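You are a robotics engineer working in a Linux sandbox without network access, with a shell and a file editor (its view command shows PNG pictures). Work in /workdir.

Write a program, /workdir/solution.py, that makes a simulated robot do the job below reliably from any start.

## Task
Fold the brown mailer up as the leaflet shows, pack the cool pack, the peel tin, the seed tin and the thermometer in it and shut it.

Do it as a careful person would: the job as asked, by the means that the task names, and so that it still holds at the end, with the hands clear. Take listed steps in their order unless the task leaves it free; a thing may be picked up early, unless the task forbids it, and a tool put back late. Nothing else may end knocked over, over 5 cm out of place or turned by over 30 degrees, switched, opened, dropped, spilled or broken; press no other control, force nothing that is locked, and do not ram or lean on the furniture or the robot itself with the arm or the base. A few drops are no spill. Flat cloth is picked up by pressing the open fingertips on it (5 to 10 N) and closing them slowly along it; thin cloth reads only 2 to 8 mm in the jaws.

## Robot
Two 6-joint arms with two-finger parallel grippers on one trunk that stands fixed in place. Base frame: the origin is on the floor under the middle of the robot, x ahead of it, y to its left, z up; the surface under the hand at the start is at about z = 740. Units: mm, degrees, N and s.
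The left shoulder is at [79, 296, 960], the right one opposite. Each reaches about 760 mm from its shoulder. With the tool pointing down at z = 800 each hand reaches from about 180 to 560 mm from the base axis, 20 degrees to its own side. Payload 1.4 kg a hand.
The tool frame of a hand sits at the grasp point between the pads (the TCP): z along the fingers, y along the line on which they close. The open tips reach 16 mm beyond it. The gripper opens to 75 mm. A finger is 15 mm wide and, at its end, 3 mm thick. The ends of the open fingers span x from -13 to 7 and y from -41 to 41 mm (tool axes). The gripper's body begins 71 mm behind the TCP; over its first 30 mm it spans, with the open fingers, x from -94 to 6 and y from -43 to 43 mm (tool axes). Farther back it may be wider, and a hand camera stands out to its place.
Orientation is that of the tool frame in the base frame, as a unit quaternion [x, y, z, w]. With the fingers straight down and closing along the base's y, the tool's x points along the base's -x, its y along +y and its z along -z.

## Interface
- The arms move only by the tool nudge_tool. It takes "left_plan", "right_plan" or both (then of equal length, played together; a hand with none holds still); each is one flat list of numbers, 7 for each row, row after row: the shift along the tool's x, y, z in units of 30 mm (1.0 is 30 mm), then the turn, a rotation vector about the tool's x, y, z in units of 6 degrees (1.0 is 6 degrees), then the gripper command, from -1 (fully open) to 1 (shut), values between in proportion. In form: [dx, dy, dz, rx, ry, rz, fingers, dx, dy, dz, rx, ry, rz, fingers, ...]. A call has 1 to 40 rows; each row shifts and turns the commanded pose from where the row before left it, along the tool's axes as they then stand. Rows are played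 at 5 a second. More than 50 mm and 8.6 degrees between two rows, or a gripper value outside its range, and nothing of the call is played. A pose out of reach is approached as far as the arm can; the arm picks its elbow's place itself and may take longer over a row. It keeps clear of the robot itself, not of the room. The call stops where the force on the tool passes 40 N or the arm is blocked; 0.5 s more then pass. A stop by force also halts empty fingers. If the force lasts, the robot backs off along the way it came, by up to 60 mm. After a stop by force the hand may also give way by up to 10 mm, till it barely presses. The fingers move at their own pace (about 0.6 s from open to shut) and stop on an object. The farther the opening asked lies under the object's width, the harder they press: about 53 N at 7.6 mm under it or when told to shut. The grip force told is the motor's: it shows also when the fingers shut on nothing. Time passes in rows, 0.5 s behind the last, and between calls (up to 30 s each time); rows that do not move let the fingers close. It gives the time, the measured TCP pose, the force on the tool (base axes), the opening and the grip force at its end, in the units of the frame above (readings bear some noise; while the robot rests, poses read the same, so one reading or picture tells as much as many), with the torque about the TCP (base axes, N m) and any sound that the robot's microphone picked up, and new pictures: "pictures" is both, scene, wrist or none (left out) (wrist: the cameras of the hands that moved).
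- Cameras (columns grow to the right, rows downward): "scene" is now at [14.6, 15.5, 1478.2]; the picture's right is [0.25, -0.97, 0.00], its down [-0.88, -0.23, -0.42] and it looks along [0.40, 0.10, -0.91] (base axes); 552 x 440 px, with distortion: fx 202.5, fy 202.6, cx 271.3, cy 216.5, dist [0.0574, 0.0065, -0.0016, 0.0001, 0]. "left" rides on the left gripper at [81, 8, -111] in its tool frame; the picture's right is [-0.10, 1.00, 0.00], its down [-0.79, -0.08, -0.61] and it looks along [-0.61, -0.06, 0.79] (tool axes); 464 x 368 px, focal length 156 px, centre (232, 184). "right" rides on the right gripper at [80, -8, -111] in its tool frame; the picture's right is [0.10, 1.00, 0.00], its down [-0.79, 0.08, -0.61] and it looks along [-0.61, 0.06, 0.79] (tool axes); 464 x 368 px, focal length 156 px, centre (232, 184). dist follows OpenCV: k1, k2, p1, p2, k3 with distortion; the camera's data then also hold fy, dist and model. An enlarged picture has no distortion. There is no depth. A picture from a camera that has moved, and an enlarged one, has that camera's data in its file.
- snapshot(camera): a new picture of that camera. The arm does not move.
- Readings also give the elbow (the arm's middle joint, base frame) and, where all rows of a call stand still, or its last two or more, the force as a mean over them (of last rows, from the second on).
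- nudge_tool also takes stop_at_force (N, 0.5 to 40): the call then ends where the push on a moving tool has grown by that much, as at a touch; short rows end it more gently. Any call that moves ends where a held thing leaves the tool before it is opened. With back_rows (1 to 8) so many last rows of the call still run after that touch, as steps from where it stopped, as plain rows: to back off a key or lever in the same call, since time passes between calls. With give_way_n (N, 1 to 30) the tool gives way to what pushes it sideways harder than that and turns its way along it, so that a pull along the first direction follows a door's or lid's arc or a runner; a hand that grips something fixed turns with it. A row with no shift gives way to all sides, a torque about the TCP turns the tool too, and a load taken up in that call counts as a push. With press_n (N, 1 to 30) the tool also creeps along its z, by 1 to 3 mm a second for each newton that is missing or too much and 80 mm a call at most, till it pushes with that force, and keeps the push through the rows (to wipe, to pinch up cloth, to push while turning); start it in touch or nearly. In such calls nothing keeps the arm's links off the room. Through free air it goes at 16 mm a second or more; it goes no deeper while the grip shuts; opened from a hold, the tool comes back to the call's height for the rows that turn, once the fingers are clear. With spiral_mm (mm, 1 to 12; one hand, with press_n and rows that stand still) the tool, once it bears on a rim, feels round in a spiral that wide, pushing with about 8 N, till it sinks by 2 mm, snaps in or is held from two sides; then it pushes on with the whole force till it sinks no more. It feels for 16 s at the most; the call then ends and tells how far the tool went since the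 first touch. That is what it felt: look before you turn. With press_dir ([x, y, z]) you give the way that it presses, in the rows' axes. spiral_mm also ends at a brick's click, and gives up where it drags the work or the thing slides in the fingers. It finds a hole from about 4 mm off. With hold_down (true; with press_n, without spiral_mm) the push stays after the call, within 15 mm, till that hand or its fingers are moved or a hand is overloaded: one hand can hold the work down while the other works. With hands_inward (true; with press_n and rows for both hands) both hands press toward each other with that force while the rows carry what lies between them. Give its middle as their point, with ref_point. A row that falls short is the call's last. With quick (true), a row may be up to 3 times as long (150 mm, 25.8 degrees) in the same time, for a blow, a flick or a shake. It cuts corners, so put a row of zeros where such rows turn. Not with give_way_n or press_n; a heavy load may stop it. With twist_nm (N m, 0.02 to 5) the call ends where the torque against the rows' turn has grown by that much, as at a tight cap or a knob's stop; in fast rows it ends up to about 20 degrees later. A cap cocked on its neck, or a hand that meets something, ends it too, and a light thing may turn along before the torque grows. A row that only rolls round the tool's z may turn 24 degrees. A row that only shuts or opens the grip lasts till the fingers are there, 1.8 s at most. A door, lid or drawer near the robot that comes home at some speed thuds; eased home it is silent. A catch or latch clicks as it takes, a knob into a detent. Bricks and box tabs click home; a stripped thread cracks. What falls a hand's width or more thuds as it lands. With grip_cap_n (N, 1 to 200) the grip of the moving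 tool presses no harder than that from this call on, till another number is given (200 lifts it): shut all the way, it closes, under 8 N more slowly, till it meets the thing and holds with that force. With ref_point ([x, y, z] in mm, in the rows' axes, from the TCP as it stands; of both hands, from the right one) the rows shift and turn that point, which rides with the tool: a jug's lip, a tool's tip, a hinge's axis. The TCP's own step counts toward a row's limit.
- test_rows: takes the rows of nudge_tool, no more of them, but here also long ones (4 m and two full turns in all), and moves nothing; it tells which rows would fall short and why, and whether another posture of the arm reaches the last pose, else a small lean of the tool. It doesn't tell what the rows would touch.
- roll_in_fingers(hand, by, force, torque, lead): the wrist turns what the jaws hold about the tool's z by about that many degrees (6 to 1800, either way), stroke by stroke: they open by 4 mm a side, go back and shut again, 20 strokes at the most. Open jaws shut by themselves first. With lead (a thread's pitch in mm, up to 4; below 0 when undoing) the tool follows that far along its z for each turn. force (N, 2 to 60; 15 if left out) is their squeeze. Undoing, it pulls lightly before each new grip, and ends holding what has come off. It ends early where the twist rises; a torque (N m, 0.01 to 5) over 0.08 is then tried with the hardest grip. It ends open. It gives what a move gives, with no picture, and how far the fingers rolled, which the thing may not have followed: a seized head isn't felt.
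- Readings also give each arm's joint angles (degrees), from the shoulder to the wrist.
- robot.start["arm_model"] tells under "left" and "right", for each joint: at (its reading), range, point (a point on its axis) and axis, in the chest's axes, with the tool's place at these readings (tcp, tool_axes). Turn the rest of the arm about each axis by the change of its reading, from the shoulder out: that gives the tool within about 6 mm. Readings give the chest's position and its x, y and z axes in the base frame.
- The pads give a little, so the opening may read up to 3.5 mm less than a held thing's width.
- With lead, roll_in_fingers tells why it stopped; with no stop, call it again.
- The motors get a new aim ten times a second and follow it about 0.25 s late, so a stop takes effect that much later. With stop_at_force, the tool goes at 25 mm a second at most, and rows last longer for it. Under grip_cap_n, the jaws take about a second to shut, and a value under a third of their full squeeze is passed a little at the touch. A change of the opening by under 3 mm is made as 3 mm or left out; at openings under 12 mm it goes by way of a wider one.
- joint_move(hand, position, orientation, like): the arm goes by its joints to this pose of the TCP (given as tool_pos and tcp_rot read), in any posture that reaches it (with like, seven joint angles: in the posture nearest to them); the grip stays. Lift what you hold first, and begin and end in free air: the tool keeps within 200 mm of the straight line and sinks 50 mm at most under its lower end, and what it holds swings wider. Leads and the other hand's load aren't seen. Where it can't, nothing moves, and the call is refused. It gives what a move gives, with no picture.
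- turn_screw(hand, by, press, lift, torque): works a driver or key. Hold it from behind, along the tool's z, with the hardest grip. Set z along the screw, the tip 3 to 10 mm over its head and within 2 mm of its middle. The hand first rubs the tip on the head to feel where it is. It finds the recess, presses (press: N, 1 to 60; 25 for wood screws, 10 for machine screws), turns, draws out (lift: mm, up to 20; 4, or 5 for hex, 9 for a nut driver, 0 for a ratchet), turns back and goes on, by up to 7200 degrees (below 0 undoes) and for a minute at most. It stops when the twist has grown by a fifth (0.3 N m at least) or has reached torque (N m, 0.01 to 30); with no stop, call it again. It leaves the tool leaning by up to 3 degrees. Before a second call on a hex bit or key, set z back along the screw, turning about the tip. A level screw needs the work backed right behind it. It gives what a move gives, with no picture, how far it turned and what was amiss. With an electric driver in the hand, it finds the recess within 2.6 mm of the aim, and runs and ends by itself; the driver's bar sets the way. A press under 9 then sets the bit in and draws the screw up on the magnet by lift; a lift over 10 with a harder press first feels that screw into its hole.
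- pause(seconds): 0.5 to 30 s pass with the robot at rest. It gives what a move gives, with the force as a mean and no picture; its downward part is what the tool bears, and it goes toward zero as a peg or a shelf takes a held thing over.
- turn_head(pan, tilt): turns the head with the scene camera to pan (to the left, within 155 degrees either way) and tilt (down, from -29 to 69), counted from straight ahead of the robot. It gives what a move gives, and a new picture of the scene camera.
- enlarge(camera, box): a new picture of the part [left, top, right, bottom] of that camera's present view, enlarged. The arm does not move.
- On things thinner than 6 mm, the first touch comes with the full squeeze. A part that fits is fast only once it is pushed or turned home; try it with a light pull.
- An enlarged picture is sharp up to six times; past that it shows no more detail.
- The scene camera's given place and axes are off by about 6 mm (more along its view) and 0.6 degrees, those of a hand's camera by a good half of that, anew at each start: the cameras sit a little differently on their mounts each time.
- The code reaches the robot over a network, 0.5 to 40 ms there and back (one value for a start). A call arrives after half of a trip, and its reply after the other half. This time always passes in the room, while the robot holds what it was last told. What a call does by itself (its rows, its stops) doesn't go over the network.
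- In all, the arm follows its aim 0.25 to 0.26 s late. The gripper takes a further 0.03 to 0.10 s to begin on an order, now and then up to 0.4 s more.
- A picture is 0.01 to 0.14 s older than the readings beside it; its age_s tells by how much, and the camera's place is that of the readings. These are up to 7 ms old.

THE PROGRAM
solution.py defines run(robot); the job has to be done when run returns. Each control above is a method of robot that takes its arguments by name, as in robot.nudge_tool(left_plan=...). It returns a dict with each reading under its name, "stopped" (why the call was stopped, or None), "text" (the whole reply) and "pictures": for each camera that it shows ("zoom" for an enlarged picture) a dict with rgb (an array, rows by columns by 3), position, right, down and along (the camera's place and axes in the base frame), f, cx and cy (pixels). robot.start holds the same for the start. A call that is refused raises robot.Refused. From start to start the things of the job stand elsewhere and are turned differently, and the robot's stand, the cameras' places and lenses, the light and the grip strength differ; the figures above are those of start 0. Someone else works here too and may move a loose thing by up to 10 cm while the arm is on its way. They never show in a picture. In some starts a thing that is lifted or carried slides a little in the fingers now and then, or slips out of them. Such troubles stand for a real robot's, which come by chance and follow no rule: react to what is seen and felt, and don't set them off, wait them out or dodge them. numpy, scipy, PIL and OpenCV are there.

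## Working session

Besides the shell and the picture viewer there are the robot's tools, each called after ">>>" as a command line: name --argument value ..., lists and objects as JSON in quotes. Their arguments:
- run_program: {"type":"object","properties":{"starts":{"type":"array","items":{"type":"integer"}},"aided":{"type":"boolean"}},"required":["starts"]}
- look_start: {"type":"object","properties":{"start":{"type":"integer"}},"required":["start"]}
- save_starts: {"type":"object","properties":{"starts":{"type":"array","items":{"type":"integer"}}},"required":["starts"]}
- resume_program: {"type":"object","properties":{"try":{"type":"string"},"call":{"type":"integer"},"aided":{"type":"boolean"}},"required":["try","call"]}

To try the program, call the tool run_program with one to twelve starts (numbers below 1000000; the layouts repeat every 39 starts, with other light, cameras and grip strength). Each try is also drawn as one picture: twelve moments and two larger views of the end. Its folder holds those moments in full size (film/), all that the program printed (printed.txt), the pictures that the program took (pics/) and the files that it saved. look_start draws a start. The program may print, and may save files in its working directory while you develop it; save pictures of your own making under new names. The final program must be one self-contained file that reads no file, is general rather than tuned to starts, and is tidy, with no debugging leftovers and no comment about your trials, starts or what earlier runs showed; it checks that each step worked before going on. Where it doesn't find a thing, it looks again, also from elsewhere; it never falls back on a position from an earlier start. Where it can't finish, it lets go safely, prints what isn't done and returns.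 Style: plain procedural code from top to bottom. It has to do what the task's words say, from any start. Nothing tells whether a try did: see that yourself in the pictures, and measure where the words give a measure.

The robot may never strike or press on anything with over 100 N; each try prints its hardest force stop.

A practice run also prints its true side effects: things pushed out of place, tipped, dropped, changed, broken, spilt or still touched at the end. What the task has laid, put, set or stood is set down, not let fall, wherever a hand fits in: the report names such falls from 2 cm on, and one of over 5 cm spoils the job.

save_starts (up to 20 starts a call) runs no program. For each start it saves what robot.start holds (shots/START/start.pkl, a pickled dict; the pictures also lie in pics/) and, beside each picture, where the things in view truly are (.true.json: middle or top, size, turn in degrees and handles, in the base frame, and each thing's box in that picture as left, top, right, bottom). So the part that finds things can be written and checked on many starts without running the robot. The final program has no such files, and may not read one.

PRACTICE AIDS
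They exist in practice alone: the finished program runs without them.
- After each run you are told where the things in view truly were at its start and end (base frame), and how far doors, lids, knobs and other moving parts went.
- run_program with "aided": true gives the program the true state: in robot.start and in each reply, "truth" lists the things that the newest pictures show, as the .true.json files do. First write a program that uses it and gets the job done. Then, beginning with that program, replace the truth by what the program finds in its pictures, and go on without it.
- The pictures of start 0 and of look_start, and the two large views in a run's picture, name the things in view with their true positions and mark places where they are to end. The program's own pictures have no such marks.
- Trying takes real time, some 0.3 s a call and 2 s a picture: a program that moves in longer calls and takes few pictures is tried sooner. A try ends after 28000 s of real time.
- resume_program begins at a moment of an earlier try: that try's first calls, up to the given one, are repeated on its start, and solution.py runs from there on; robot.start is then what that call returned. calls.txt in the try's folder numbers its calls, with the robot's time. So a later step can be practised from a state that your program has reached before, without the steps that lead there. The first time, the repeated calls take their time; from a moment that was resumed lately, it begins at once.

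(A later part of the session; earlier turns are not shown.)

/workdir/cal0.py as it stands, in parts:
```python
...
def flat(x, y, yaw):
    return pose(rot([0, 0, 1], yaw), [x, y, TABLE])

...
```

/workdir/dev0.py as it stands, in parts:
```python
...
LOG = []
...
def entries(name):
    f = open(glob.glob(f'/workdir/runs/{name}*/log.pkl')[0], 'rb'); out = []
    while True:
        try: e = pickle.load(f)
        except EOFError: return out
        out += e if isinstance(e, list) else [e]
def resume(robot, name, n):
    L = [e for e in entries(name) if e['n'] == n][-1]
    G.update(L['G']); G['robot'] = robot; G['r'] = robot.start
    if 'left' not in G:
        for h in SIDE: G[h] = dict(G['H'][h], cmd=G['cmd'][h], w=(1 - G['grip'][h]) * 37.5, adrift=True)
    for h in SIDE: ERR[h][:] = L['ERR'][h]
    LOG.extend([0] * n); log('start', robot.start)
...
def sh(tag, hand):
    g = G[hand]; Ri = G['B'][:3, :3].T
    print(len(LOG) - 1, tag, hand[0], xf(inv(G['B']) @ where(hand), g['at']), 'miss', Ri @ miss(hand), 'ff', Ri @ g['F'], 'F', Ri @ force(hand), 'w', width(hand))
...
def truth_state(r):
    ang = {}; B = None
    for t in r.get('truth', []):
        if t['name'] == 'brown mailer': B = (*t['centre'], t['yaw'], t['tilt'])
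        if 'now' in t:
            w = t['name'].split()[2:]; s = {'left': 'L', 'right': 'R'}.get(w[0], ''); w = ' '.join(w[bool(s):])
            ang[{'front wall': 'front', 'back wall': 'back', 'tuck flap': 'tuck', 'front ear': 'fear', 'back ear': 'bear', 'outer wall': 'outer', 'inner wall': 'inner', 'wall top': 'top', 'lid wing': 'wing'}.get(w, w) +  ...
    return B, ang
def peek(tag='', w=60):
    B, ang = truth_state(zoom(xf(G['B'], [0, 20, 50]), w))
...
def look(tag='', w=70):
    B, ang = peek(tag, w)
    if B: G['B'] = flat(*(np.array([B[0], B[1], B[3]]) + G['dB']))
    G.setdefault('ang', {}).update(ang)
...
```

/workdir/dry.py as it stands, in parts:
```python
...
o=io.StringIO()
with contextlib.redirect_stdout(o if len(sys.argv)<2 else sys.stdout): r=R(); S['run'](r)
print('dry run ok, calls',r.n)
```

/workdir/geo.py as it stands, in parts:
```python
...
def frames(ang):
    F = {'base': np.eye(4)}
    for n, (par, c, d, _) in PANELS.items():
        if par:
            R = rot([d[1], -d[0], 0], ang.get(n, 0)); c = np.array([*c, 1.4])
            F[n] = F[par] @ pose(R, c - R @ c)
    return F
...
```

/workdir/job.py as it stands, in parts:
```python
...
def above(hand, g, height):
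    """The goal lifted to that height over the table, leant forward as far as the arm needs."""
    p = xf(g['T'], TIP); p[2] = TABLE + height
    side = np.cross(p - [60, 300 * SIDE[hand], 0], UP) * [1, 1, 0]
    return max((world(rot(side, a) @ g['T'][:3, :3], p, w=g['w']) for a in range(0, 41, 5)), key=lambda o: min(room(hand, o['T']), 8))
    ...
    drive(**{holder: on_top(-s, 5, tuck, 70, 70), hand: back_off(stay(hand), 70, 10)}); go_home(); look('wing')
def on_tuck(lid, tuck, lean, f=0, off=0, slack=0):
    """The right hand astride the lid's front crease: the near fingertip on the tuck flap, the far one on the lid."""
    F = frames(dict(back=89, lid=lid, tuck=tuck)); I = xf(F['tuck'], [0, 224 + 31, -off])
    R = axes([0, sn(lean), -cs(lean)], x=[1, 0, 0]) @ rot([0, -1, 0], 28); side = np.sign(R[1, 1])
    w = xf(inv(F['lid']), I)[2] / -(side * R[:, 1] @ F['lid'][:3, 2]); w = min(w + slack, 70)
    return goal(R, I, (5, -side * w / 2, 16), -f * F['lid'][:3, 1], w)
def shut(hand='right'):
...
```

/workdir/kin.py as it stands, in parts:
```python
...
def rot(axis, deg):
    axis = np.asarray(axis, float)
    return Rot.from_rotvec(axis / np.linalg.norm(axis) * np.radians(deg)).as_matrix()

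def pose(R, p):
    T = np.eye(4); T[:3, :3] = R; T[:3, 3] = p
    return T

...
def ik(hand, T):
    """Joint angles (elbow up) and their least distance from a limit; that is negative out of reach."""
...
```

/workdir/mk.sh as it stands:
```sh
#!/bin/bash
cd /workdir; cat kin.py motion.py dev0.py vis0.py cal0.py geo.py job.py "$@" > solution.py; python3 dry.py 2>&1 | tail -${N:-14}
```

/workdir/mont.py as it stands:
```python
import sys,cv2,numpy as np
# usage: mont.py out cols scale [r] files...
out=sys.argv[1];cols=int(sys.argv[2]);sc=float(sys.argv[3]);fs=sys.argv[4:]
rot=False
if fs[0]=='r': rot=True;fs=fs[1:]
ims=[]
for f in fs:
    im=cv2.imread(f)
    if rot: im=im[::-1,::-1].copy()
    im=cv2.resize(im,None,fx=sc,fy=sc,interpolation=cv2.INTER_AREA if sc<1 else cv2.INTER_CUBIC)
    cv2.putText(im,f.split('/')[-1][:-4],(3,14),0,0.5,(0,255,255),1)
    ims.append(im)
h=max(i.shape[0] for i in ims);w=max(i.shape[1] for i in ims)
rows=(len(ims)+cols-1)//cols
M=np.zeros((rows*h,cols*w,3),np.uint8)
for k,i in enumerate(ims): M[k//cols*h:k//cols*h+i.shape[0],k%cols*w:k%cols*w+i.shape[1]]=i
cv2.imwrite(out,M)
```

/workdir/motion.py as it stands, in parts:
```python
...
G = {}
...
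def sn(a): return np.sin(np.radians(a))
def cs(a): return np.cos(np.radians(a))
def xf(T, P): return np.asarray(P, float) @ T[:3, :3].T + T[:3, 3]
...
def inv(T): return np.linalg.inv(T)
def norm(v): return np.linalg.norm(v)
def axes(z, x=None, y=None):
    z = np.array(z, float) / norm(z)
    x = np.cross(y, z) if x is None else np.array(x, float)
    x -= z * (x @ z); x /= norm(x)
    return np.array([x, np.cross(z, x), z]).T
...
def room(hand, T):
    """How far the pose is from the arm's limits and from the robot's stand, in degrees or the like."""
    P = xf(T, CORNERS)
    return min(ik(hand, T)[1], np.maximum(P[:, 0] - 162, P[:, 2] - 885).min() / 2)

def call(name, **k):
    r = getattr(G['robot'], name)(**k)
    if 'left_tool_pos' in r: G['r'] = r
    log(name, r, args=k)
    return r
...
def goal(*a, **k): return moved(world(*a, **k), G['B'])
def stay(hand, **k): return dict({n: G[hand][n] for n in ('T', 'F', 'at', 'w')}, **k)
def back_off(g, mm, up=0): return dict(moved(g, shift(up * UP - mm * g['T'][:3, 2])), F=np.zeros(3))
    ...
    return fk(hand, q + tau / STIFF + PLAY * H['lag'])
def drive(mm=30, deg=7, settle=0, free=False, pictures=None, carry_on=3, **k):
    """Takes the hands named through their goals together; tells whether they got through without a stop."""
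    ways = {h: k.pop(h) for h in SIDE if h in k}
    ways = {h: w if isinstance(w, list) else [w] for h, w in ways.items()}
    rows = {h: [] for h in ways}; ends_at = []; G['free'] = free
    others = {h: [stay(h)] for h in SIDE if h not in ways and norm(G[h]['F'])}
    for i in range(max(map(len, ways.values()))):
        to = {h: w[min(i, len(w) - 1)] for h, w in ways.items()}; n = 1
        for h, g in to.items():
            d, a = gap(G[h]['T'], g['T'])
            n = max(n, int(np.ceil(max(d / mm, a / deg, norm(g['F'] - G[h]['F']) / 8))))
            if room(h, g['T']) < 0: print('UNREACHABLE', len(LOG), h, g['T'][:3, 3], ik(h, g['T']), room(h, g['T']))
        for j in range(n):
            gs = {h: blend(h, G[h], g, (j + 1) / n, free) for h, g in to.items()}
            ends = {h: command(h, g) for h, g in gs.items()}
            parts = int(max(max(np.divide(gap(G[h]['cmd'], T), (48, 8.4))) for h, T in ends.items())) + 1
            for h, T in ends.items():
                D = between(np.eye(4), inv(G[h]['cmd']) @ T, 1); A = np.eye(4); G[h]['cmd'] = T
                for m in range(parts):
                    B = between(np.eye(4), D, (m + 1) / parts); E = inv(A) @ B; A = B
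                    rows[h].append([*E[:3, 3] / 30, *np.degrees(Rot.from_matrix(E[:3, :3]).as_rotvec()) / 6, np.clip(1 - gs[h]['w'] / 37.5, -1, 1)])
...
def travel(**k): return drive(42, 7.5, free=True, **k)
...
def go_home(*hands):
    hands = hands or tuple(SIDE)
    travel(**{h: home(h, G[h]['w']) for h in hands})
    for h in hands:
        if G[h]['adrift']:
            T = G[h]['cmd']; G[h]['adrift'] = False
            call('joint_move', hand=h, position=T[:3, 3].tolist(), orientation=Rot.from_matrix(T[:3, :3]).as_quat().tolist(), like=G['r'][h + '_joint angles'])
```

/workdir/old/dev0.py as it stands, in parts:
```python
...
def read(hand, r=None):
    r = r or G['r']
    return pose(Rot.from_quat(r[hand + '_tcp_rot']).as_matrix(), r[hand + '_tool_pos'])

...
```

```bash
cd /workdir; python3 - <<'E'
s=open('dev0.py').read()
s=s.replace("""    return B, ang
def peek""","""    P = {t['name']: np.array(t['centre'], float) for t in r.get('truth', []) if 'centre' in t}
    if B and 'lid' not in ang and 'tuck' in ang:
        p = xf(inv(flat(B[0], B[1], B[3])), P['brown mailer tuck flap'])
        ang['lid'] = min(np.arange(-60, 100.), key=lambda l: norm(xf(frames(dict(back=ang.get('back', 90), lid=l, tuck=ang['tuck']))['tuck'], [0, 250, 1.4]) - p))
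    return B, ang
def peek""")
open('dev0.py','w').write(s)
E
cat > e9.py <<'E'
def run(robot):
    resume(robot,'064',386);look()
    shut();go_home();look()
E
N=40 ./mk.sh e9.py
```

```text
!! 395 {'rightbox': (-1, ('body', 'tuck'), 2)}
!! 397 {'rightbox': (-7, ('body', 'tuck'), 3)}
!! 406 {'rightbox': (-22, ('body', 'tuck'), 3)}
!! 409 {'rightbox': (-21, ('body', 'tuck'), 3)}
!! 411 {'rightbox': (-4, ('fing2', 'tuck'), 0)}
dry run ok, calls 412
```

>>> resume_program --try "064_start24" --call 386 --aided true

```text
start 24: the program ran to its end; ended at 671 s after 26 calls; force stops 0; side effects: none; picture: runs/065_start24/film.png
truly, at the start (base frame, mm): brown mailer middle [415.0, -8.0, 741.0], turned -72.0 degrees; cool pack middle [483.0, 480.0, 749.0], turned -146.0 degrees; brown mailer inside top [419.0, -6.0, 743.0], turned -72.0 degrees; peel tin middle [507.0, 230.0, 749.0], turned -20.0 degrees; seed tin middle [605.0, -152.0, 749.0], turned -138.0 degrees; thermometer middle [508.0, -346.0, 748.0], turned -20.0 degrees; brown mailer right front ear middle [372.0, -143.0, 741.0], turned to -0.0 degrees (shut 90.0, open 0.0); brown mailer left inner wall middle [357.0, 170.0, 741.0], turned to 0.0 degrees (shut 90.0, open 0.0); brown mailer right inner wall middle [474.0, -185.0, 741.0], turned to 0.0 degrees (shut 90.0, open 0.0); brown mailer right wall top middle [464.0, -155.0, 741.0], turned to 0.0 degrees (shut 90.0, open 0.0); brown mailer left wall top middle [367.0, 139.0, 741.0], turned to 0.0 degrees (shut 90.0, open 0.0); brown mailer right outer wall middle [454.0, -124.0, 741.0], turned to -0.0 degrees (shut 90.0, open 0.0)
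truly, at the end (base frame, mm): brown mailer middle [485.0, 24.0, 741.0], turned -93.0 degrees; cool pack middle [485.0, -24.0, 752.0], turned 178.0 degrees; peel tin middle [511.0, 75.0, 752.0], turned -58.0 degrees; seed tin middle [455.0, 71.0, 752.0], turned -155.0 degrees; thermometer middle [480.0, 20.0, 751.0], turned -2.0 degrees; brown mailer left lid wing middle [487.0, 104.0, 816.0], turned to 95.1 degrees (shut 90.0, open 0.0); brown mailer left wall top middle [489.0, 114.0, 800.0], turned to 78.7 degrees (shut 90.0, open 0.0); brown mailer left outer wall middle [490.0, 117.0, 771.0], turned to 89.6 degrees (shut 90.0, open 0.0); brown mailer left inner wall middle [489.0, 110.0, 772.0], turned to 100.4 degrees (shut 90.0, open 0.0); brown mailer tuck flap middle [427.0, 27.0, 859.0], turned to 49.7 degrees (shut 90.0, open 0.0); brown mailer right wall top middle [481.0, -66.0, 800.0], turned to 79.9 degrees (shut 90.0, open 0.0); brown mailer right lid wing middle [479.0, -57.0, 816.0], turned to 91.3 degrees (shut 90.0, open 0.0); brown mailer right outer wall middle [480.0, -69.0, 771.0], turned to 89.6 degrees (shut 90.0, open 0.0); brown mailer right inner wall middle [481.0, -62.0, 772.0], turned to 99.2 degrees (shut 90.0, open 0.0); brown mailer front wall middle [429.0, 27.0, 770.0], turned to 91.0 degrees (shut 90.0, open 0.0); brown mailer lid middle [496.0, 23.0, 832.0], turned to 52.2 degrees (shut 90.0, open 0.0)
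truly, parts that move: brown mailer right front ear turns from 90 (shut) to 0 (open) degrees: -0 at the start, -0 to -0 on the way, -0 at the end; brown mailer left inner wall turns from 90 (shut) to 0 (open) degrees: 0 at the start, 0 to 100.4 on the way, 100.4 at the end; brown mailer right inner wall turns from 90 (shut) to 0 (open) degrees: 0 at the start, 0 to 99.2 on the way, 99.2 at the end; brown mailer right wall top turns from 90 (shut) to 0 (open) degrees: 0 at the start, 0 to 80.3 on the way, 79.9 at the end; brown mailer left wall top turns from 90 (shut) to 0 (open) degrees: 0 at the start, 0 to 79.2 on the way, 78.7 at the end; brown mailer right outer wall turns from 90 (shut) to 0 (open) degrees: -0 at the start, -0 to 89.6 on the way, 89.6 at the end; brown mailer left lid wing turns from 90 (shut) to 0 (open) degrees: 0.4 at the start, 0.4 to 160.7 on the way, 95.1 at the end; brown mailer left outer wall turns from 90 (shut) to 0 (open) degrees: 89.6 at the start, 89.6 to 89.6 on the way, 89.6 at the end
387  box (410.0, 20.0, 741.0, -86.0, 0) front:90 innerL:100 innerR:99 lid:4 outerL:90 outerR:90 topL:79 topR:80 tuck:49 wingL:95 wingR:91
390 on box (410.0, 20.0, 741.0, -86.0, 0) back:91 innerL:100 innerR:99 lid:4 outerR:90 topL:79 topR:80 tuck:52 wingL:95 wingR:91
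391 (np.float64(9.0), 70, 10, 3, 0, 25) r [  1.4   7.6 174.4] miss [-1.4  4.6  1.2] ff [ 0.   0.4 -3. ] F [-1.8  6.7  3. ] w 55.9
392  box (410.0, 20.0, 741.0, -86.0, 0) back:91 front:90 innerL:100 innerR:99 lid:14 topL:79 topR:80 tuck:61 wingL:95 wingR:91
393 (25, 90, 10, 5, 0, 14) r [  2.9 -21.8 147.1] miss [-2.9  5.8  1. ] ff [-0.   2.  -4.6] F [-2.2  4.   5.6] w 47.3
394  box (410.0, 20.0, 741.0, -86.0, 0) back:91 front:90 innerL:100 innerR:99 lid:32 topL:79 topR:80 tuck:78 wingL:95 wingR:91
395 (30, 116, 10, 4) r [  2.4 -16.5 131.7] miss [-2.4  1.9 -1.2] ff [ 0.   1.9 -3.5] F [-1.1  1.1  5.3] w 31.7
396  box (431.0, 22.0, 741.0, -86.0, 0) back:91 front:90 innerL:100 innerR:99 lid:42 topL:79 topR:80 tuck:77 wingL:95 wingR:91
397 (55, 116, 25, 2) r [  1.7 -42.5  92.4] miss [-1.7  4.5  1.1] ff [-0.   1.6 -1.2] F [-2.2  4.2 -0.9] w 34.6
398  box (433.0, 22.0, 742.0, -86.0, 0) front:90 innerL:100 innerR:99 lid:66 outerR:90 topL:79 topR:80 tuck:63 wingL:95 wingR:91
399 (70, 116, 33, 2) r [  0.4 -44.8  68.7] miss [-0.4  1.3 -1.1] ff [ 0.   1.9 -0.7] F [-0.8 -0.3  4.6] w 37.7
400  box (437.0, 23.0, 741.0, -88.0, 0) front:90 innerL:100 innerR:99 lid:75 outerR:90 topL:79 topR:80 tuck:62 wingL:95 wingR:91
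401 let r [ -3.9 -60.   69.7] miss [ 3.9 -5.4 -4. ] ff [0. 0. 0.] F [ 3.  -3.6  1.3] w 62.7
402  box (441.0, 24.0, 741.0, -89.0, 0) front:90 innerL:100 innerR:99 lid:71 outerR:90 topL:79 topR:80 tuck:52 wingL:95 wingR:91
404 up box (440.0, 24.0, 741.0, -89.0, 0) front:90 innerL:100 innerR:99 lid:41 outerR:90 topL:79 topR:80 tuck:50 wingL:95 wingR:91
406 down r [  3.8 -38.3  51.9] miss [-3.8  8.3  9.1] ff [  0.   0. -14.] F [ 1.7 -2.6  5.9] w 0.0
407  box (480.0, 23.0, 741.0, -91.0, 0) front:91 innerL:100 innerR:99 lid:86 outerR:90 topL:79 topR:80 tuck:55 wingL:95 wingR:91
410 shut box (485.0, 24.0, 741.0, -93.0, 0) front:91 innerL:100 innerR:99 lid:52 outerL:90 outerR:90 topL:79 topR:80 tuck:50 wingL:95 wingR:91
412  box (485.0, 24.0, 741.0, -93.0, 0) front:91 innerL:100 innerR:99 lid:52 outerL:90 outerR:90 topL:79 topR:80 tuck:50 wingL:95 wingR:91
```

```bash
cd /workdir; d=runs/065_start24; python3 mont.py tmp/m.png 3 0.75 $d/L390_zoom.png $d/L392_zoom.png $d/L394_zoom.png $d/L396_zoom.png $d/L398_zoom.png $d/L400_zoom.png
```

```text
(no output)
```

View /workdir/tmp/m.png

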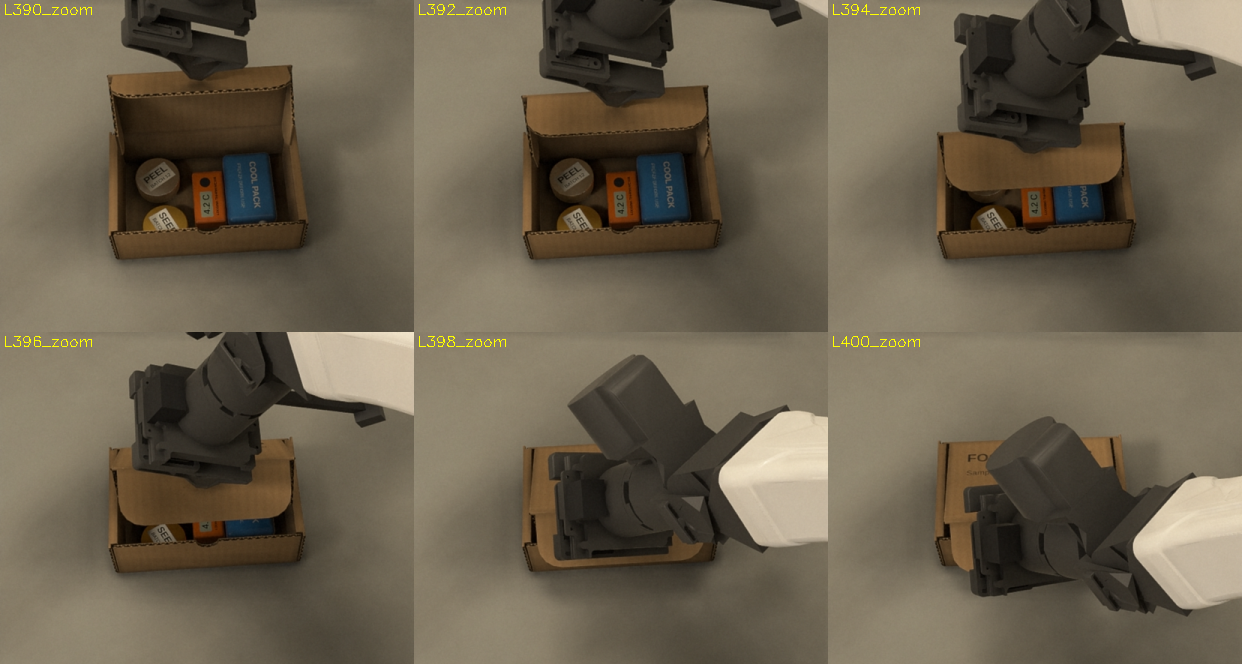

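View /workdir/runs/065_start24/film.png

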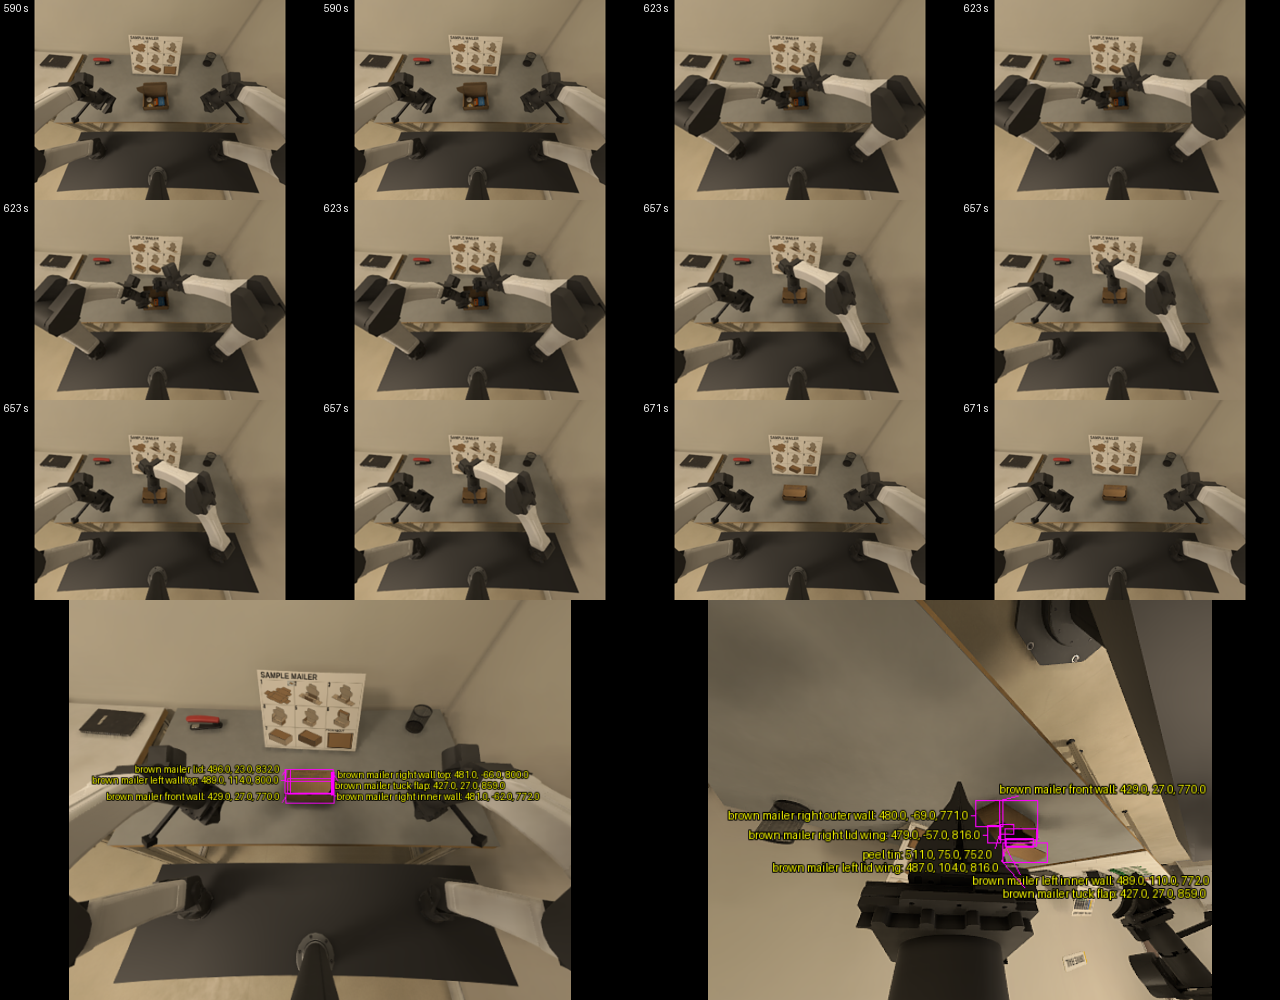

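```bash
cd /workdir; cat lib.py; cat > t11.py <<'E'
exec(open('lib.py').read())
for x0 in (390,420):
  for y0 in (0,):
    G['B']=flat(x0,y0,-90)
    for side in (20,30,40,50,60):
      out=[]
      for lid,t,lean in ((5,50,0),(5,50,-15),(10,90,-15),(10,116,-25),(10,116,-15),(10,116,-5),(40,116,15),(68,116,33),(68,116,43),(68,116,53),(90,90,10)):
        F=frames(dict(back=90,lid=lid,tuck=t)); I=xf(F['tuck'],[0,264,0])
        R=axes([0,sn(lean),-cs(lean)],x=[1,0,0])@rot([0,-1,0],side)
        g=goal(R,I,(5,-np.sign(R[1,1])*20,16),w=40); out.append(round(room('right',g['T'])))
      print(x0,y0,side,out)
E
python3 t11.py
```

```text
for f in ('kin','motion','dev0','vis0','cal0','geo','job'): exec(open(f'/workdir/{f}.py').read())
def scene(B, ang, L=None, R=None, wl=0, wr=0, out=None):
    g=[(box_parts(B,ang),(90,150,210))]; P={}
    for h,T,w,c in (('left',L,wl,(220,140,90)),('right',R,wr,(110,200,110))):
        if T is None: continue
        P[h]=hand_parts(T,w)+arm_parts(h,T); g.append((P[h],c)); q,m=ik(h,T)
        low=min(xf(S,hh.V)[:,2].min() for n,hh,S in P[h] if n!='fing0')-740
        print(h[0],'margin %.0f'%m,q.round(),'low %.0f'%low,'| box',closest(P[h],g[0][0],4,25))
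    if len(P)==2: print('  hands',closest(P['left'],P['right']))
    im=render(g,B) if out else None
    if out: cv2.imwrite(out,im)
    return im
390 0 20 [15, -14, 2, -15, 4, 22, 60, 42, 30, 16, 62]
390 0 30 [28, 3, 17, 0, 19, 34, 63, 36, 25, 12, 56]
390 0 40 [40, 19, 30, 17, 32, 45, 55, 35, 28, 20, 48]
390 0 50 [45, 33, 39, 32, 38, 43, 48, 30, 24, 15, 42]
390 0 60 [36, 30, 30, 26, 30, 34, 42, 27, 20, 5, 38]
420 0 20 [4, -19, -10, -21, -9, 10, 57, 46, 33, 21, 70]
420 0 30 [17, -9, 6, -11, 7, 23, 68, 46, 37, 23, 62]
420 0 40 [30, 6, 20, 4, 20, 36, 62, 40, 33, 20, 55]
420 0 50 [43, 20, 34, 19, 34, 42, 54, 35, 30, 20, 49]
420 0 60 [35, 29, 30, 26, 30, 33, 43, 33, 25, 11, 42]
```

```bash
cd /workdir; python3 - <<'E'
s=open('job.py').read()
i=s.index('def on_tuck')
s=s[:i]+'''def on_tuck(lid, tuck, f=0, off=0, slack=0):
    """The right hand astride the lid's front crease: the near fingertip on the tuck flap, the far one on the lid."""
    F = frames(dict(back=90, lid=lid, tuck=tuck)); I = xf(F['tuck'], [0, 224 + 40, -off])
    R = astride(lid - 27); side = np.sign(R[1, 1])
    w = xf(inv(F['lid']), I)[2] / -(side * R[:, 1] @ F['lid'][:3, 2]); w = min(w + slack, 66)
    return goal(R, I, (6, -side * w / 2, 16), -f * F['lid'][:3, 1], w)
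def astride(lean, side=38): return axes([0, sn(lean), -cs(lean)], x=[1, 0, 0]) @ rot([0, -1, 0], side)
def on_cover(lid, lean, w, f=0, off=0):
    """The far fingertip on the lid."""
    F = frames(dict(back=90, lid=lid))['lid']; R = astride(lean)
    return goal(R, xf(F, [0, 186, -off]), (6, np.sign(R[1, 1]) * w / 2, 16), f * F[:3, 2], w)
def shut(hand='right'):
    lid, tuck = G['ang']['lid'], G['ang']['tuck']; start = lambda off: on_tuck(lid, tuck, off=off, slack=35)
    travel(**{hand: [above(hand, stay(hand), 260), back_off(start(12), 50)]})
    drive(**{hand: [start(12), start(0)]}, mm=15); peek('on')
    for way in (((lid + 3, 70, 2, 0, 25), (10, 90, 4, 0, 14)), ((11, 105, 6, 0, 8), (12, 118, 7, 0, 6)), ((12, 118, 3, 0, 0),), ((30, 118, 2), (50, 118, 1)), ((60, 118, 1), (69, 118, 1))):
        drive(**{hand: [on_tuck(*a) for a in way]}, mm=8, deg=4); sh(str(way[-1]), hand); peek()
    drive(**{hand: [on_cover(70, 25, 48, 2), on_cover(72, 8, 66, 2)]}, mm=6, deg=4); sh('let', hand); peek()
    drive(**{hand: [on_cover(a, 5, 66, f) for a, f in ((80, 4), (90, 6), (90, 14))]}, mm=6); sh('down', hand); peek()
    call('pause', seconds=6)
    drive(**{hand: [on_cover(90, 5, 66, 0, z) for z in (5, 70)]}, mm=15); look('shut')
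'''
open('job.py','w').write(s)
E
N=40 ./mk.sh e9.py
```

```text
!! 388 {'right': (-14, [26.0, 63.0, 14.0, 102.0, 45.0, -62.0])}
!! 389 {'right': (-11, [26.0, 64.0, 14.0, 99.0, 45.0, -60.0])}
!! 391 {'right': (-4, [30.0, 68.0, 14.0, 92.0, 47.0, -56.0])}
!! 393 {'rightbox': (2, ('body', 'tuck'), 2)}
!! 395 {'rightbox': (4, ('body', 'tuck'), 0)}
!! 397 {'rightbox': (-16, ('body', 'tuck'), 6)}
!! 406 {'rightbox': (5, ('body', 'tuck'), 6)}
!! 408 {'rightbox': (-6, ('fing3', 'tuck'), 0)}
dry run ok, calls 409
```

>>> resume_program --try "064_start24" --call 386 --aided true

```text
start 24: the program ran to its end; ended at 674 s after 26 calls; force stops 0; side effects: none; picture: runs/066_start24/film.png
truly, at the start (base frame, mm): brown mailer middle [415.0, -8.0, 741.0], turned -72.0 degrees; cool pack middle [483.0, 480.0, 749.0], turned -146.0 degrees; brown mailer inside top [419.0, -6.0, 743.0], turned -72.0 degrees; peel tin middle [507.0, 230.0, 749.0], turned -20.0 degrees; seed tin middle [605.0, -152.0, 749.0], turned -138.0 degrees; thermometer middle [508.0, -346.0, 748.0], turned -20.0 degrees; brown mailer right front ear middle [372.0, -143.0, 741.0], turned to -0.0 degrees (shut 90.0, open 0.0); brown mailer left inner wall middle [357.0, 170.0, 741.0], turned to 0.0 degrees (shut 90.0, open 0.0); brown mailer right inner wall middle [474.0, -185.0, 741.0], turned to 0.0 degrees (shut 90.0, open 0.0); brown mailer right wall top middle [464.0, -155.0, 741.0], turned to 0.0 degrees (shut 90.0, open 0.0); brown mailer left wall top middle [367.0, 139.0, 741.0], turned to 0.0 degrees (shut 90.0, open 0.0); brown mailer right outer wall middle [454.0, -124.0, 741.0], turned to -0.0 degrees (shut 90.0, open 0.0)
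truly, at the end (base frame, mm): brown mailer middle [395.0, -68.0, 741.0], turned -86.0 degrees; cool pack middle [405.0, -113.0, 752.0], turned -176.0 degrees; brown mailer inside top [399.0, -68.0, 743.0], turned -86.0 degrees; peel tin middle [423.0, -9.0, 752.0], turned -51.0 degrees; seed tin middle [364.0, -17.0, 752.0], turned -146.0 degrees; thermometer middle [415.0, -64.0, 751.0], turned 6.0 degrees; brown mailer right lid wing middle [409.0, -149.0, 834.0], turned to 91.2 degrees (shut 90.0, open 0.0); brown mailer right wall top middle [401.0, -158.0, 800.0], turned to 79.9 degrees (shut 90.0, open 0.0); brown mailer right outer wall middle [401.0, -162.0, 771.0], turned to 89.6 degrees (shut 90.0, open 0.0); brown mailer right inner wall middle [401.0, -155.0, 772.0], turned to 99.3 degrees (shut 90.0, open 0.0); brown mailer tuck flap middle [367.0, -70.0, 892.0], turned to 53.5 degrees (shut 90.0, open 0.0); brown mailer front wall middle [339.0, -72.0, 770.0], turned to 90.4 degrees (shut 90.0, open 0.0); brown mailer lid middle [422.0, -67.0, 845.0], turned to 33.9 degrees (shut 90.0, open 0.0); brown mailer back wall middle [452.0, -65.0, 771.0], turned to 89.5 degrees (shut 90.0, open 0.0); brown mailer left wall top middle [390.0, 22.0, 800.0], turned to 78.7 degrees (shut 90.0, open 0.0); brown mailer left lid wing middle [399.0, 12.0, 834.0], turned to 94.8 degrees (shut 90.0, open 0.0)
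truly, parts that move: brown mailer right front ear turns from 90 (shut) to 0 (open) degrees: -0 at the start, -0 to -0 on the way, -0 at the end; brown mailer left inner wall turns from 90 (shut) to 0 (open) degrees: 0 at the start, 0 to 100.4 on the way, 100.4 at the end; brown mailer right inner wall turns from 90 (shut) to 0 (open) degrees: 0 at the start, 0 to 99.3 on the way, 99.3 at the end; brown mailer right wall top turns from 90 (shut) to 0 (open) degrees: 0 at the start, 0 to 80.2 on the way, 79.9 at the end; brown mailer left wall top turns from 90 (shut) to 0 (open) degrees: 0 at the start, 0 to 79 on the way, 78.7 at the end; brown mailer right outer wall turns from 90 (shut) to 0 (open) degrees: -0 at the start, -0 to 89.6 on the way, 89.6 at the end; brown mailer left lid wing turns from 90 (shut) to 0 (open) degrees: 95.3 at the start, 94.8 to 95.3 on the way, 94.8 at the end; brown mailer left outer wall turns from 90 (shut) to 0 (open) degrees: 89.6 at the start, 89.6 to 89.6 on the way, 89.6 at the end
 at the shoulder); short by 15.0 mm and 2.0 degrees)
390 on box (410.0, 20.0, 741.0, -86.0, 0) back:91 front:90 innerR:99 lid:3 outerR:90 topL:79 topR:80 tuck:49 wingL:95 wingR:91
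UNREACHABLE 391 right [451.3  15.3 922.5] (array([ 29.2,  69.5,  13.8,  95.4,  47.8, -57.3]), np.float64(-7.3755541055905525)) -7.3755541055905525
   NOTE 391 right hand out of reach, approached as far as the arm can: row 14 (row 14: joint 4 at its end (1 is at the shoulder); short by 8.0 mm and 1.0 degrees)
391 (10, 90, 4, 0, 14) r [ 25.7   4.  193.8] miss [0. 0. 0.] ff [0. 0. 0.] F [ 2.6 -9.6 -2.3] w 66.0
392  box (410.0, 20.0, 741.0, -86.0, 0) back:91 front:90 innerR:99 lid:3 outerR:90 topL:79 topR:80 tuck:49 wingL:95 wingR:91
393 (12, 118, 7, 0, 6) r [ -0.6  15.7 145.4] miss [  0.6 -13.5  -3.5] ff [ 0.   1.5 -6.8] F [ 7.  -2.4 13.1] w 52.0
394  box (378.0, 37.0, 742.0, -84.0, 0) back:91 innerL:100 innerR:99 lid:-26 outerR:90 topL:79 topR:80 tuck:102 wingL:95 wingR:91
395 (12, 118, 3, 0, 0) r [ -1.6  17.1 146.4] miss [  1.6 -14.9  -4.5] ff [-0.   0.6 -2.9] F [ 2.   7.9 12.4] w 52.0
396  box (378.0, 37.0, 741.0, -84.0, 0) back:91 innerL:100 innerR:99 lid:-25 outerR:90 topL:79 topR:80 tuck:101 wingL:95 wingR:91
397 (50, 118, 1) r [ -8.4 -10.  123.8] miss [  8.4 -27.1 -32.9] ff [ 0.   0.8 -0.6] F [ 5.3  1.2 14.1] w 51.7
398  box (375.0, 46.0, 742.0, -86.0, 0) back:91 front:90 innerR:99 lid:-2 outerR:90 topL:79 topR:80 tuck:122 wingL:95 wingR:91
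399 (69, 118, 1) r [-14.4 -37.   87.9] miss [ 14.4  -5.3 -29.2] ff [-0.   0.9 -0.4] F [ 1.9 -1.3  8.6] w 52.0
400  box (413.0, 56.0, 742.0, -86.0, 0) back:89 front:90 innerR:99 lid:48 outerR:90 topL:79 topR:80 tuck:86 wingL:95 wingR:91
401 let r [-12.7  10.8 110.6] miss [ 12.7 -21.9 -27.8] ff [-0.  -0.6 -1.9] F [ 4.1 -4.7 14.8] w 67.3
402  box (418.0, 57.0, 743.0, -87.0, 2) back:90 front:90 innerR:99 lid:46 outerR:90 topL:79 topR:80 tuck:65 wingL:95 wingR:91
403 down r [-12.3  24.2  90.2] miss [ 12.3 -39.3 -29.5] ff [ -0.  -0. -14.] F [ 3.8  4.2 15.8] w 69.7
404  box (426.0, 58.0, 769.0, -87.0, 29) back:90 front:90 innerL:100 innerR:99 lid:82 outerR:90 topR:80 tuck:58 wingL:95 wingR:91
STOPPED 406 stopped in row 7 (right hand): the held thing left the tool; the commanded pose is now the
408 shut box (363.0, 43.0, 742.0, -86.0, 0) back:90 front:90 innerR:99 lid:25 outerR:90 topL:79 topR:80 tuck:71 wingL:95 wingR:91
412  box (395.0, -68.0, 741.0, -86.0, 0) back:90 front:90 innerR:99 lid:34 outerR:90 topL:79 topR:80 tuck:54 wingL:95 wingR:91
```

```bash
cd /workdir; python3 - <<'E'
s=open('job.py').read()
s=s.replace("R = astride(lid - 27); side","R = astride(lid - 27 + max(116 - tuck, 0) / 3); side")
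open('job.py','w').write(s)
s=open('motion.py').read()
s=s.replace("""def drive(mm=30""","""def in_reach(hand, g):
    \"\"\"The goal, tilted about its working point by the least that brings it within the arm's range.\"\"\"
    p = xf(g['T'], g['at'])
    for a in range(0, 31, 3):
        tilts = [rot([cs(b), sn(b), 0], a) for b in range(0, 360 if a else 1, 45)]
        T = max((pose(R, p - R @ p) @ g['T'] for R in tilts), key=lambda T: room(hand, T))
        if room(hand, T) > 2:
            if a: print('TILTED', len(LOG), hand, a)
            return dict(g, T=T)
    print('UNREACHABLE', len(LOG), hand, p, ik(hand, g['T']))
    return g
def drive(mm=30""")
s=s.replace("to = {h: w[min(i, len(w) - 1)] for h, w in ways.items()}; n = 1","to = {h: in_reach(h, w[min(i, len(w) - 1)]) for h, w in ways.items()}; n = 1")
s=s.replace("""            if room(h, g['T']) < 0: print('UNREACHABLE', len(LOG), h, g['T'][:3, 3], ik(h, g['T']), room(h, g['T']))
""","")
open('motion.py','w').write(s)
s=open('dry.py').read()
s=s.replace("print('dry run ok, calls',r.n)","print(*[l for l in o.getvalue().split('\\n') if l.startswith(('TILT','UNREA'))],'dry run ok, calls',r.n,sep='; ')")
open('dry.py','w').write(s)
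E
N=40 ./mk.sh e9.py
```

```text
!! 393 {'rightbox': (-1, ('body', 'tuck'), 3)}
!! 395 {'rightbox': (4, ('body', 'tuck'), 0)}
!! 397 {'rightbox': (-16, ('body', 'tuck'), 6)}
!! 406 {'rightbox': (5, ('body', 'tuck'), 6)}
!! 408 {'rightbox': (-6, ('fing3', 'tuck'), 0)}
dry run ok, calls; 409
```

>>> resume_program --try "064_start24" --call 386 --aided true

```text
start 24: the program ran to its end; ended at 669 s after 23 calls; force stops 0; side effects: none; picture: runs/067_start24/film.png
truly, at the start (base frame, mm): brown mailer middle [415.0, -8.0, 741.0], turned -72.0 degrees; cool pack middle [483.0, 480.0, 749.0], turned -146.0 degrees; brown mailer inside top [419.0, -6.0, 743.0], turned -72.0 degrees; peel tin middle [507.0, 230.0, 749.0], turned -20.0 degrees; seed tin middle [605.0, -152.0, 749.0], turned -138.0 degrees; thermometer middle [508.0, -346.0, 748.0], turned -20.0 degrees; brown mailer right front ear middle [372.0, -143.0, 741.0], turned to -0.0 degrees (shut 90.0, open 0.0); brown mailer left inner wall middle [357.0, 170.0, 741.0], turned to 0.0 degrees (shut 90.0, open 0.0); brown mailer right inner wall middle [474.0, -185.0, 741.0], turned to 0.0 degrees (shut 90.0, open 0.0); brown mailer right wall top middle [464.0, -155.0, 741.0], turned to 0.0 degrees (shut 90.0, open 0.0); brown mailer left wall top middle [367.0, 139.0, 741.0], turned to 0.0 degrees (shut 90.0, open 0.0); brown mailer right outer wall middle [454.0, -124.0, 741.0], turned to -0.0 degrees (shut 90.0, open 0.0)
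truly, at the end (base frame, mm): brown mailer middle [439.0, 23.0, 741.0], turned -90.0 degrees; cool pack middle [444.0, -23.0, 752.0], turned -179.0 degrees; thermometer middle [437.0, 20.0, 751.0], turned 1.0 degrees; brown mailer left wall top middle [439.0, 113.0, 800.0], turned to 79.0 degrees (shut 90.0, open 0.0); brown mailer left lid wing middle [436.0, 103.0, 814.0], turned to 95.2 degrees (shut 90.0, open 0.0); brown mailer left outer wall middle [439.0, 116.0, 771.0], turned to 89.6 degrees (shut 90.0, open 0.0); brown mailer left inner wall middle [439.0, 109.0, 772.0], turned to 100.2 degrees (shut 90.0, open 0.0); brown mailer right wall top middle [440.0, -68.0, 800.0], turned to 80.1 degrees (shut 90.0, open 0.0); brown mailer right lid wing middle [437.0, -59.0, 814.0], turned to 91.3 degrees (shut 90.0, open 0.0); brown mailer right outer wall middle [440.0, -71.0, 771.0], turned to 89.6 degrees (shut 90.0, open 0.0); brown mailer tuck flap middle [380.0, 22.0, 859.0], turned to 44.0 degrees (shut 90.0, open 0.0); brown mailer right inner wall middle [440.0, -64.0, 772.0], turned to 99.1 degrees (shut 90.0, open 0.0); brown mailer front wall middle [383.0, 22.0, 770.0], turned to 91.0 degrees (shut 90.0, open 0.0); brown mailer lid middle [449.0, 23.0, 831.0], turned to 53.5 degrees (shut 90.0, open 0.0); brown mailer back wall middle [495.0, 23.0, 771.0], turned to 91.3 degrees (shut 90.0, open 0.0)
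truly, parts that move: brown mailer right front ear turns from 90 (shut) to 0 (open) degrees: -0 at the start, -0 to -0 on the way, -0 at the end; brown mailer left inner wall turns from 90 (shut) to 0 (open) degrees: 0 at the start, 0 to 100.2 on the way, 100.2 at the end; brown mailer right inner wall turns from 90 (shut) to 0 (open) degrees: 0 at the start, 0 to 99.1 on the way, 99.1 at the end; brown mailer right wall top turns from 90 (shut) to 0 (open) degrees: 0 at the start, 0 to 80.2 on the way, 80.1 at the end; brown mailer left wall top turns from 90 (shut) to 0 (open) degrees: 0 at the start, 0 to 79 on the way, 79 at the end; brown mailer right outer wall turns from 90 (shut) to 0 (open) degrees: -0 at the start, -0 to 89.6 on the way, 89.6 at the end; brown mailer left lid wing turns from 90 (shut) to 0 (open) degrees: 95.3 at the start, 95.2 to 95.3 on the way, 95.2 at the end; brown mailer left outer wall turns from 90 (shut) to 0 (open) degrees: 89.6 at the start, 89.6 to 89.6 on the way, 89.6 at the end
387  box (410.0, 20.0, 741.0, -86.0, 0) front:90 innerL:100 innerR:99 lid:4 outerL:90 outerR:90 topL:79 topR:80 tuck:49 wingL:95 wingR:91
390 on box (410.0, 20.0, 741.0, -86.0, 0) back:91 innerL:100 innerR:99 lid:5 outerR:90 topL:79 topR:80 tuck:51 wingL:95 wingR:91
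391 (10, 90, 4, 0, 14) r [ -0.5  -6.2 160.8] miss [0.5 4.1 0.9] ff [-0.   0.7 -3.9] F [ 3.9 -7.9  2.7] w 57.2
392  box (410.0, 20.0, 741.0, -86.0, 0) back:91 front:90 innerL:100 innerR:99 lid:16 topL:79 topR:80 tuck:83 wingL:95 wingR:91
393 (12, 118, 7, 0, 6) r [  1.2  -5.1 141.4] miss [-1.2  7.2  0.5] ff [ 0.   1.5 -6.8] F [  3.3 -11.2   3.9] w 47.8
394  box (410.0, 20.0, 741.0, -86.0, 0) back:90 front:90 innerL:100 innerR:99 lid:20 topL:79 topR:80 tuck:110 wingL:95 wingR:91
395 (12, 118, 3, 0, 0) r [ -0.5  -3.6 144.8] miss [ 0.5  5.8 -3. ] ff [-0.   0.6 -2.9] F [-2.5  6.6  3.4] w 42.1
396  box (414.0, 21.0, 741.0, -87.0, 0) back:90 front:90 innerL:100 innerR:99 lid:20 topL:79 topR:80 tuck:105 wingL:95 wingR:91
397 (50, 118, 1) r [ -2.3 -39.2  93.2] miss [ 2.3  2.  -2.3] ff [ 0.   0.8 -0.6] F [-3.5  4.5 -0.1] w 41.9
398  box (428.0, 23.0, 741.0, -88.0, 0) back:91 front:90 innerL:100 innerR:99 lid:56 topL:79 topR:80 tuck:90 wingL:95 wingR:91
399 (69, 118, 1) r [ -0.5 -47.5  57. ] miss [0.5 5.2 1.7] ff [-0.   0.9 -0.4] F [-0.1 -0.1  3.9] w 41.9
400  box (431.0, 23.0, 741.0, -88.0, 0) front:90 innerL:100 innerR:99 lid:75 outerR:90 topL:79 topR:80 tuck:79 wingL:95 wingR:91
401 let r [-2.3 -7.9 86.5] miss [ 2.3 -3.3 -3.7] ff [-0.  -0.6 -1.9] F [ 1.9 -3.7  1.9] w 66.3
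402  box (439.0, 23.0, 741.0, -90.0, 0) front:90 innerL:100 innerR:99 lid:74 outerR:90 topL:79 topR:80 tuck:57 wingL:95 wingR:91
403 down r [ -1.1 -16.9  61.3] miss [ 1.1  1.8 -0.6] ff [ -0.  -0. -14.] F [ 5.8 -2.5 22.2] w 66.0
404  box (439.0, 22.0, 741.0, -90.0, 0) front:91 innerL:100 innerR:99 lid:87 outerR:90 topL:79 topR:80 tuck:30 wingL:95 wingR:91
407 shut box (439.0, 23.0, 741.0, -90.0, 0) front:91 innerL:100 innerR:99 lid:54 outerR:90 topL:79 topR:80 tuck:44 wingL:95 wingR:91
409  box (439.0, 23.0, 741.0, -90.0, 0) front:91 innerL:100 innerR:99 lid:55 outerL:90 outerR:90 topL:79 topR:80 tuck:44 wingL:95 wingR:91
```

```bash
cd /workdir; d=runs/067_start24; python3 mont.py tmp/m.png 3 0.8 $d/L390_zoom.png $d/L392_zoom.png $d/L394_zoom.png $d/L396_zoom.png $d/L398_zoom.png $d/L400_zoom.png; python3 - <<'E'
exec(open('/workdir/lib.py').read())
for e in entries('067'):
    if e['n'] in (389,391,393,395,397,399): print(e['n'],e['right_grip_width'],e['right_finger_force'],e['G']['dB'],e['right_joint angles'])
E
```

```text
389 66.0 0.1 [ 0.  -2.5  0. ] [31.6, 42.1, 0.0, 56.2, 60.7, 54.5, -55.3]
391 57.2 1.2 [ 0.  -2.5  0. ] [31.6, 44.1, 0.0, 61.1, 60.2, 50.6, -54.0]
393 47.8 1.4 [ 0.  -2.5  0. ] [30.3, 52.3, 0.0, 52.2, 68.3, 46.8, -54.7]
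395 42.1 0.9 [ 0.  -2.5  0. ] [30.5, 51.7, 0.0, 52.5, 68.3, 46.4, -54.9]
397 41.9 1.1 [ 0.  -2.5  0. ] [41.6, 19.2, 0.0, 121.1, -2.9, 69.7, -52.8]
399 41.9 0.6 [ 0.  -2.5  0. ] [48.3, 22.6, 0.0, 139.7, -37.5, 83.2, -57.8]
```

View /workdir/tmp/m.png

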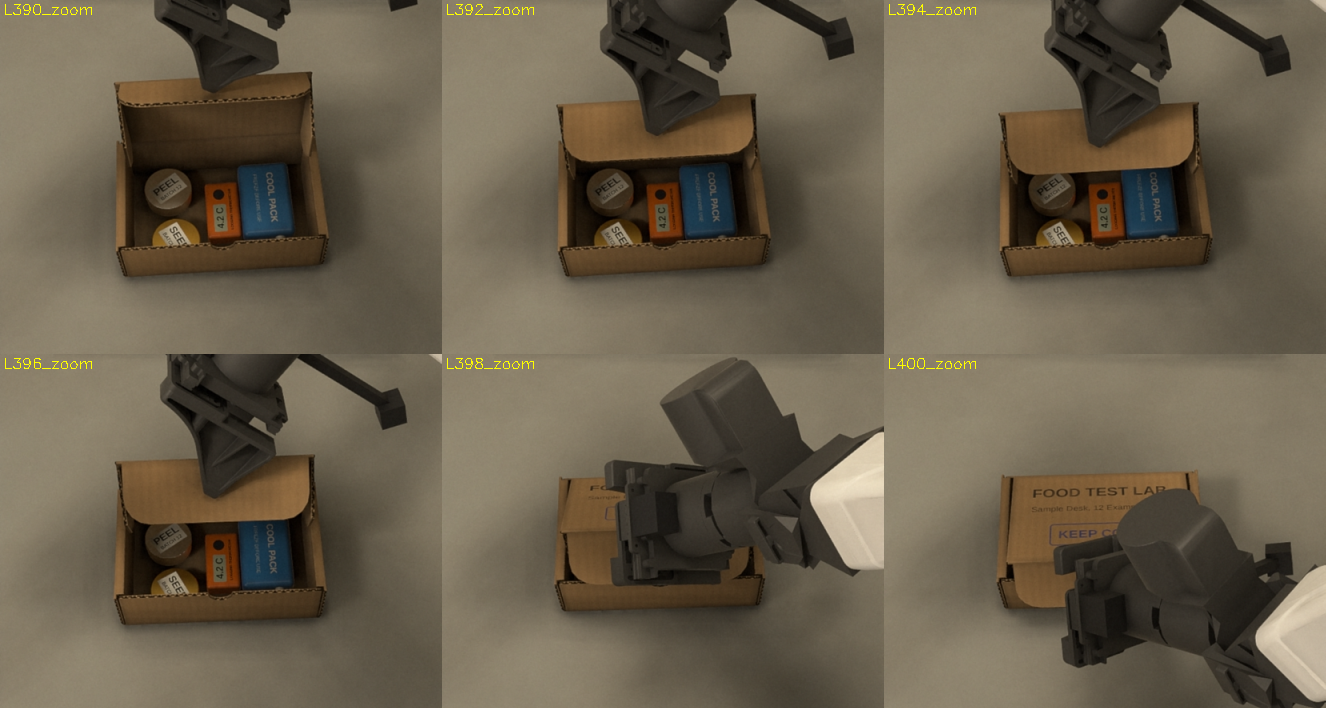

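```bash
cd /workdir; python3 - <<'E'
s=open('job.py').read()
s=s.replace("I = xf(F['tuck'], [0, 224 + 40, -off])","I = xf(F['tuck'], [0, 224 + np.interp(tuck, [50, 85], [44, 35]), -off])")
s=s.replace("((lid + 3, 70, 2, 0, 25), (10, 90, 4, 0, 14)), ((11, 105, 6, 0, 8), (12, 118, 7, 0, 6)), ((12, 118, 3, 0, 0),), ((30, 118, 2), (50, 118, 1)), ((60, 118, 1), (69, 118, 1))","((lid + 5, 70, 2, 0, 25), (12, 90, 4, 0, 14)), ((13, 105, 6, 0, 8), (14, 118, 7, 0, 6)), ((16, 122, 5, 0, -1),), ((30, 122, 2, 0, -1), (50, 122, 1, 0, -1)), ((60, 122, 1, 0, -1), (69, 122, 1, 0, -1))")
s=s.replace("sh(str(way[-1]), hand); peek()","sh(str(way[-1]), hand); peek(str(G['r'][hand + '_finger_force']))")
open('job.py','w').write(s)
E
N=40 ./mk.sh e9.py
```

```text
!! 393 {'rightbox': (-1, ('body', 'tuck'), 3)}
!! 395 {'rightbox': (-1, ('body', 'tuck'), 0)}
!! 397 {'rightbox': (-15, ('body', 'tuck'), 6)}
!! 406 {'rightbox': (5, ('body', 'tuck'), 6)}
!! 408 {'rightbox': (-6, ('fing3', 'tuck'), 0)}
dry run ok, calls; 409
```

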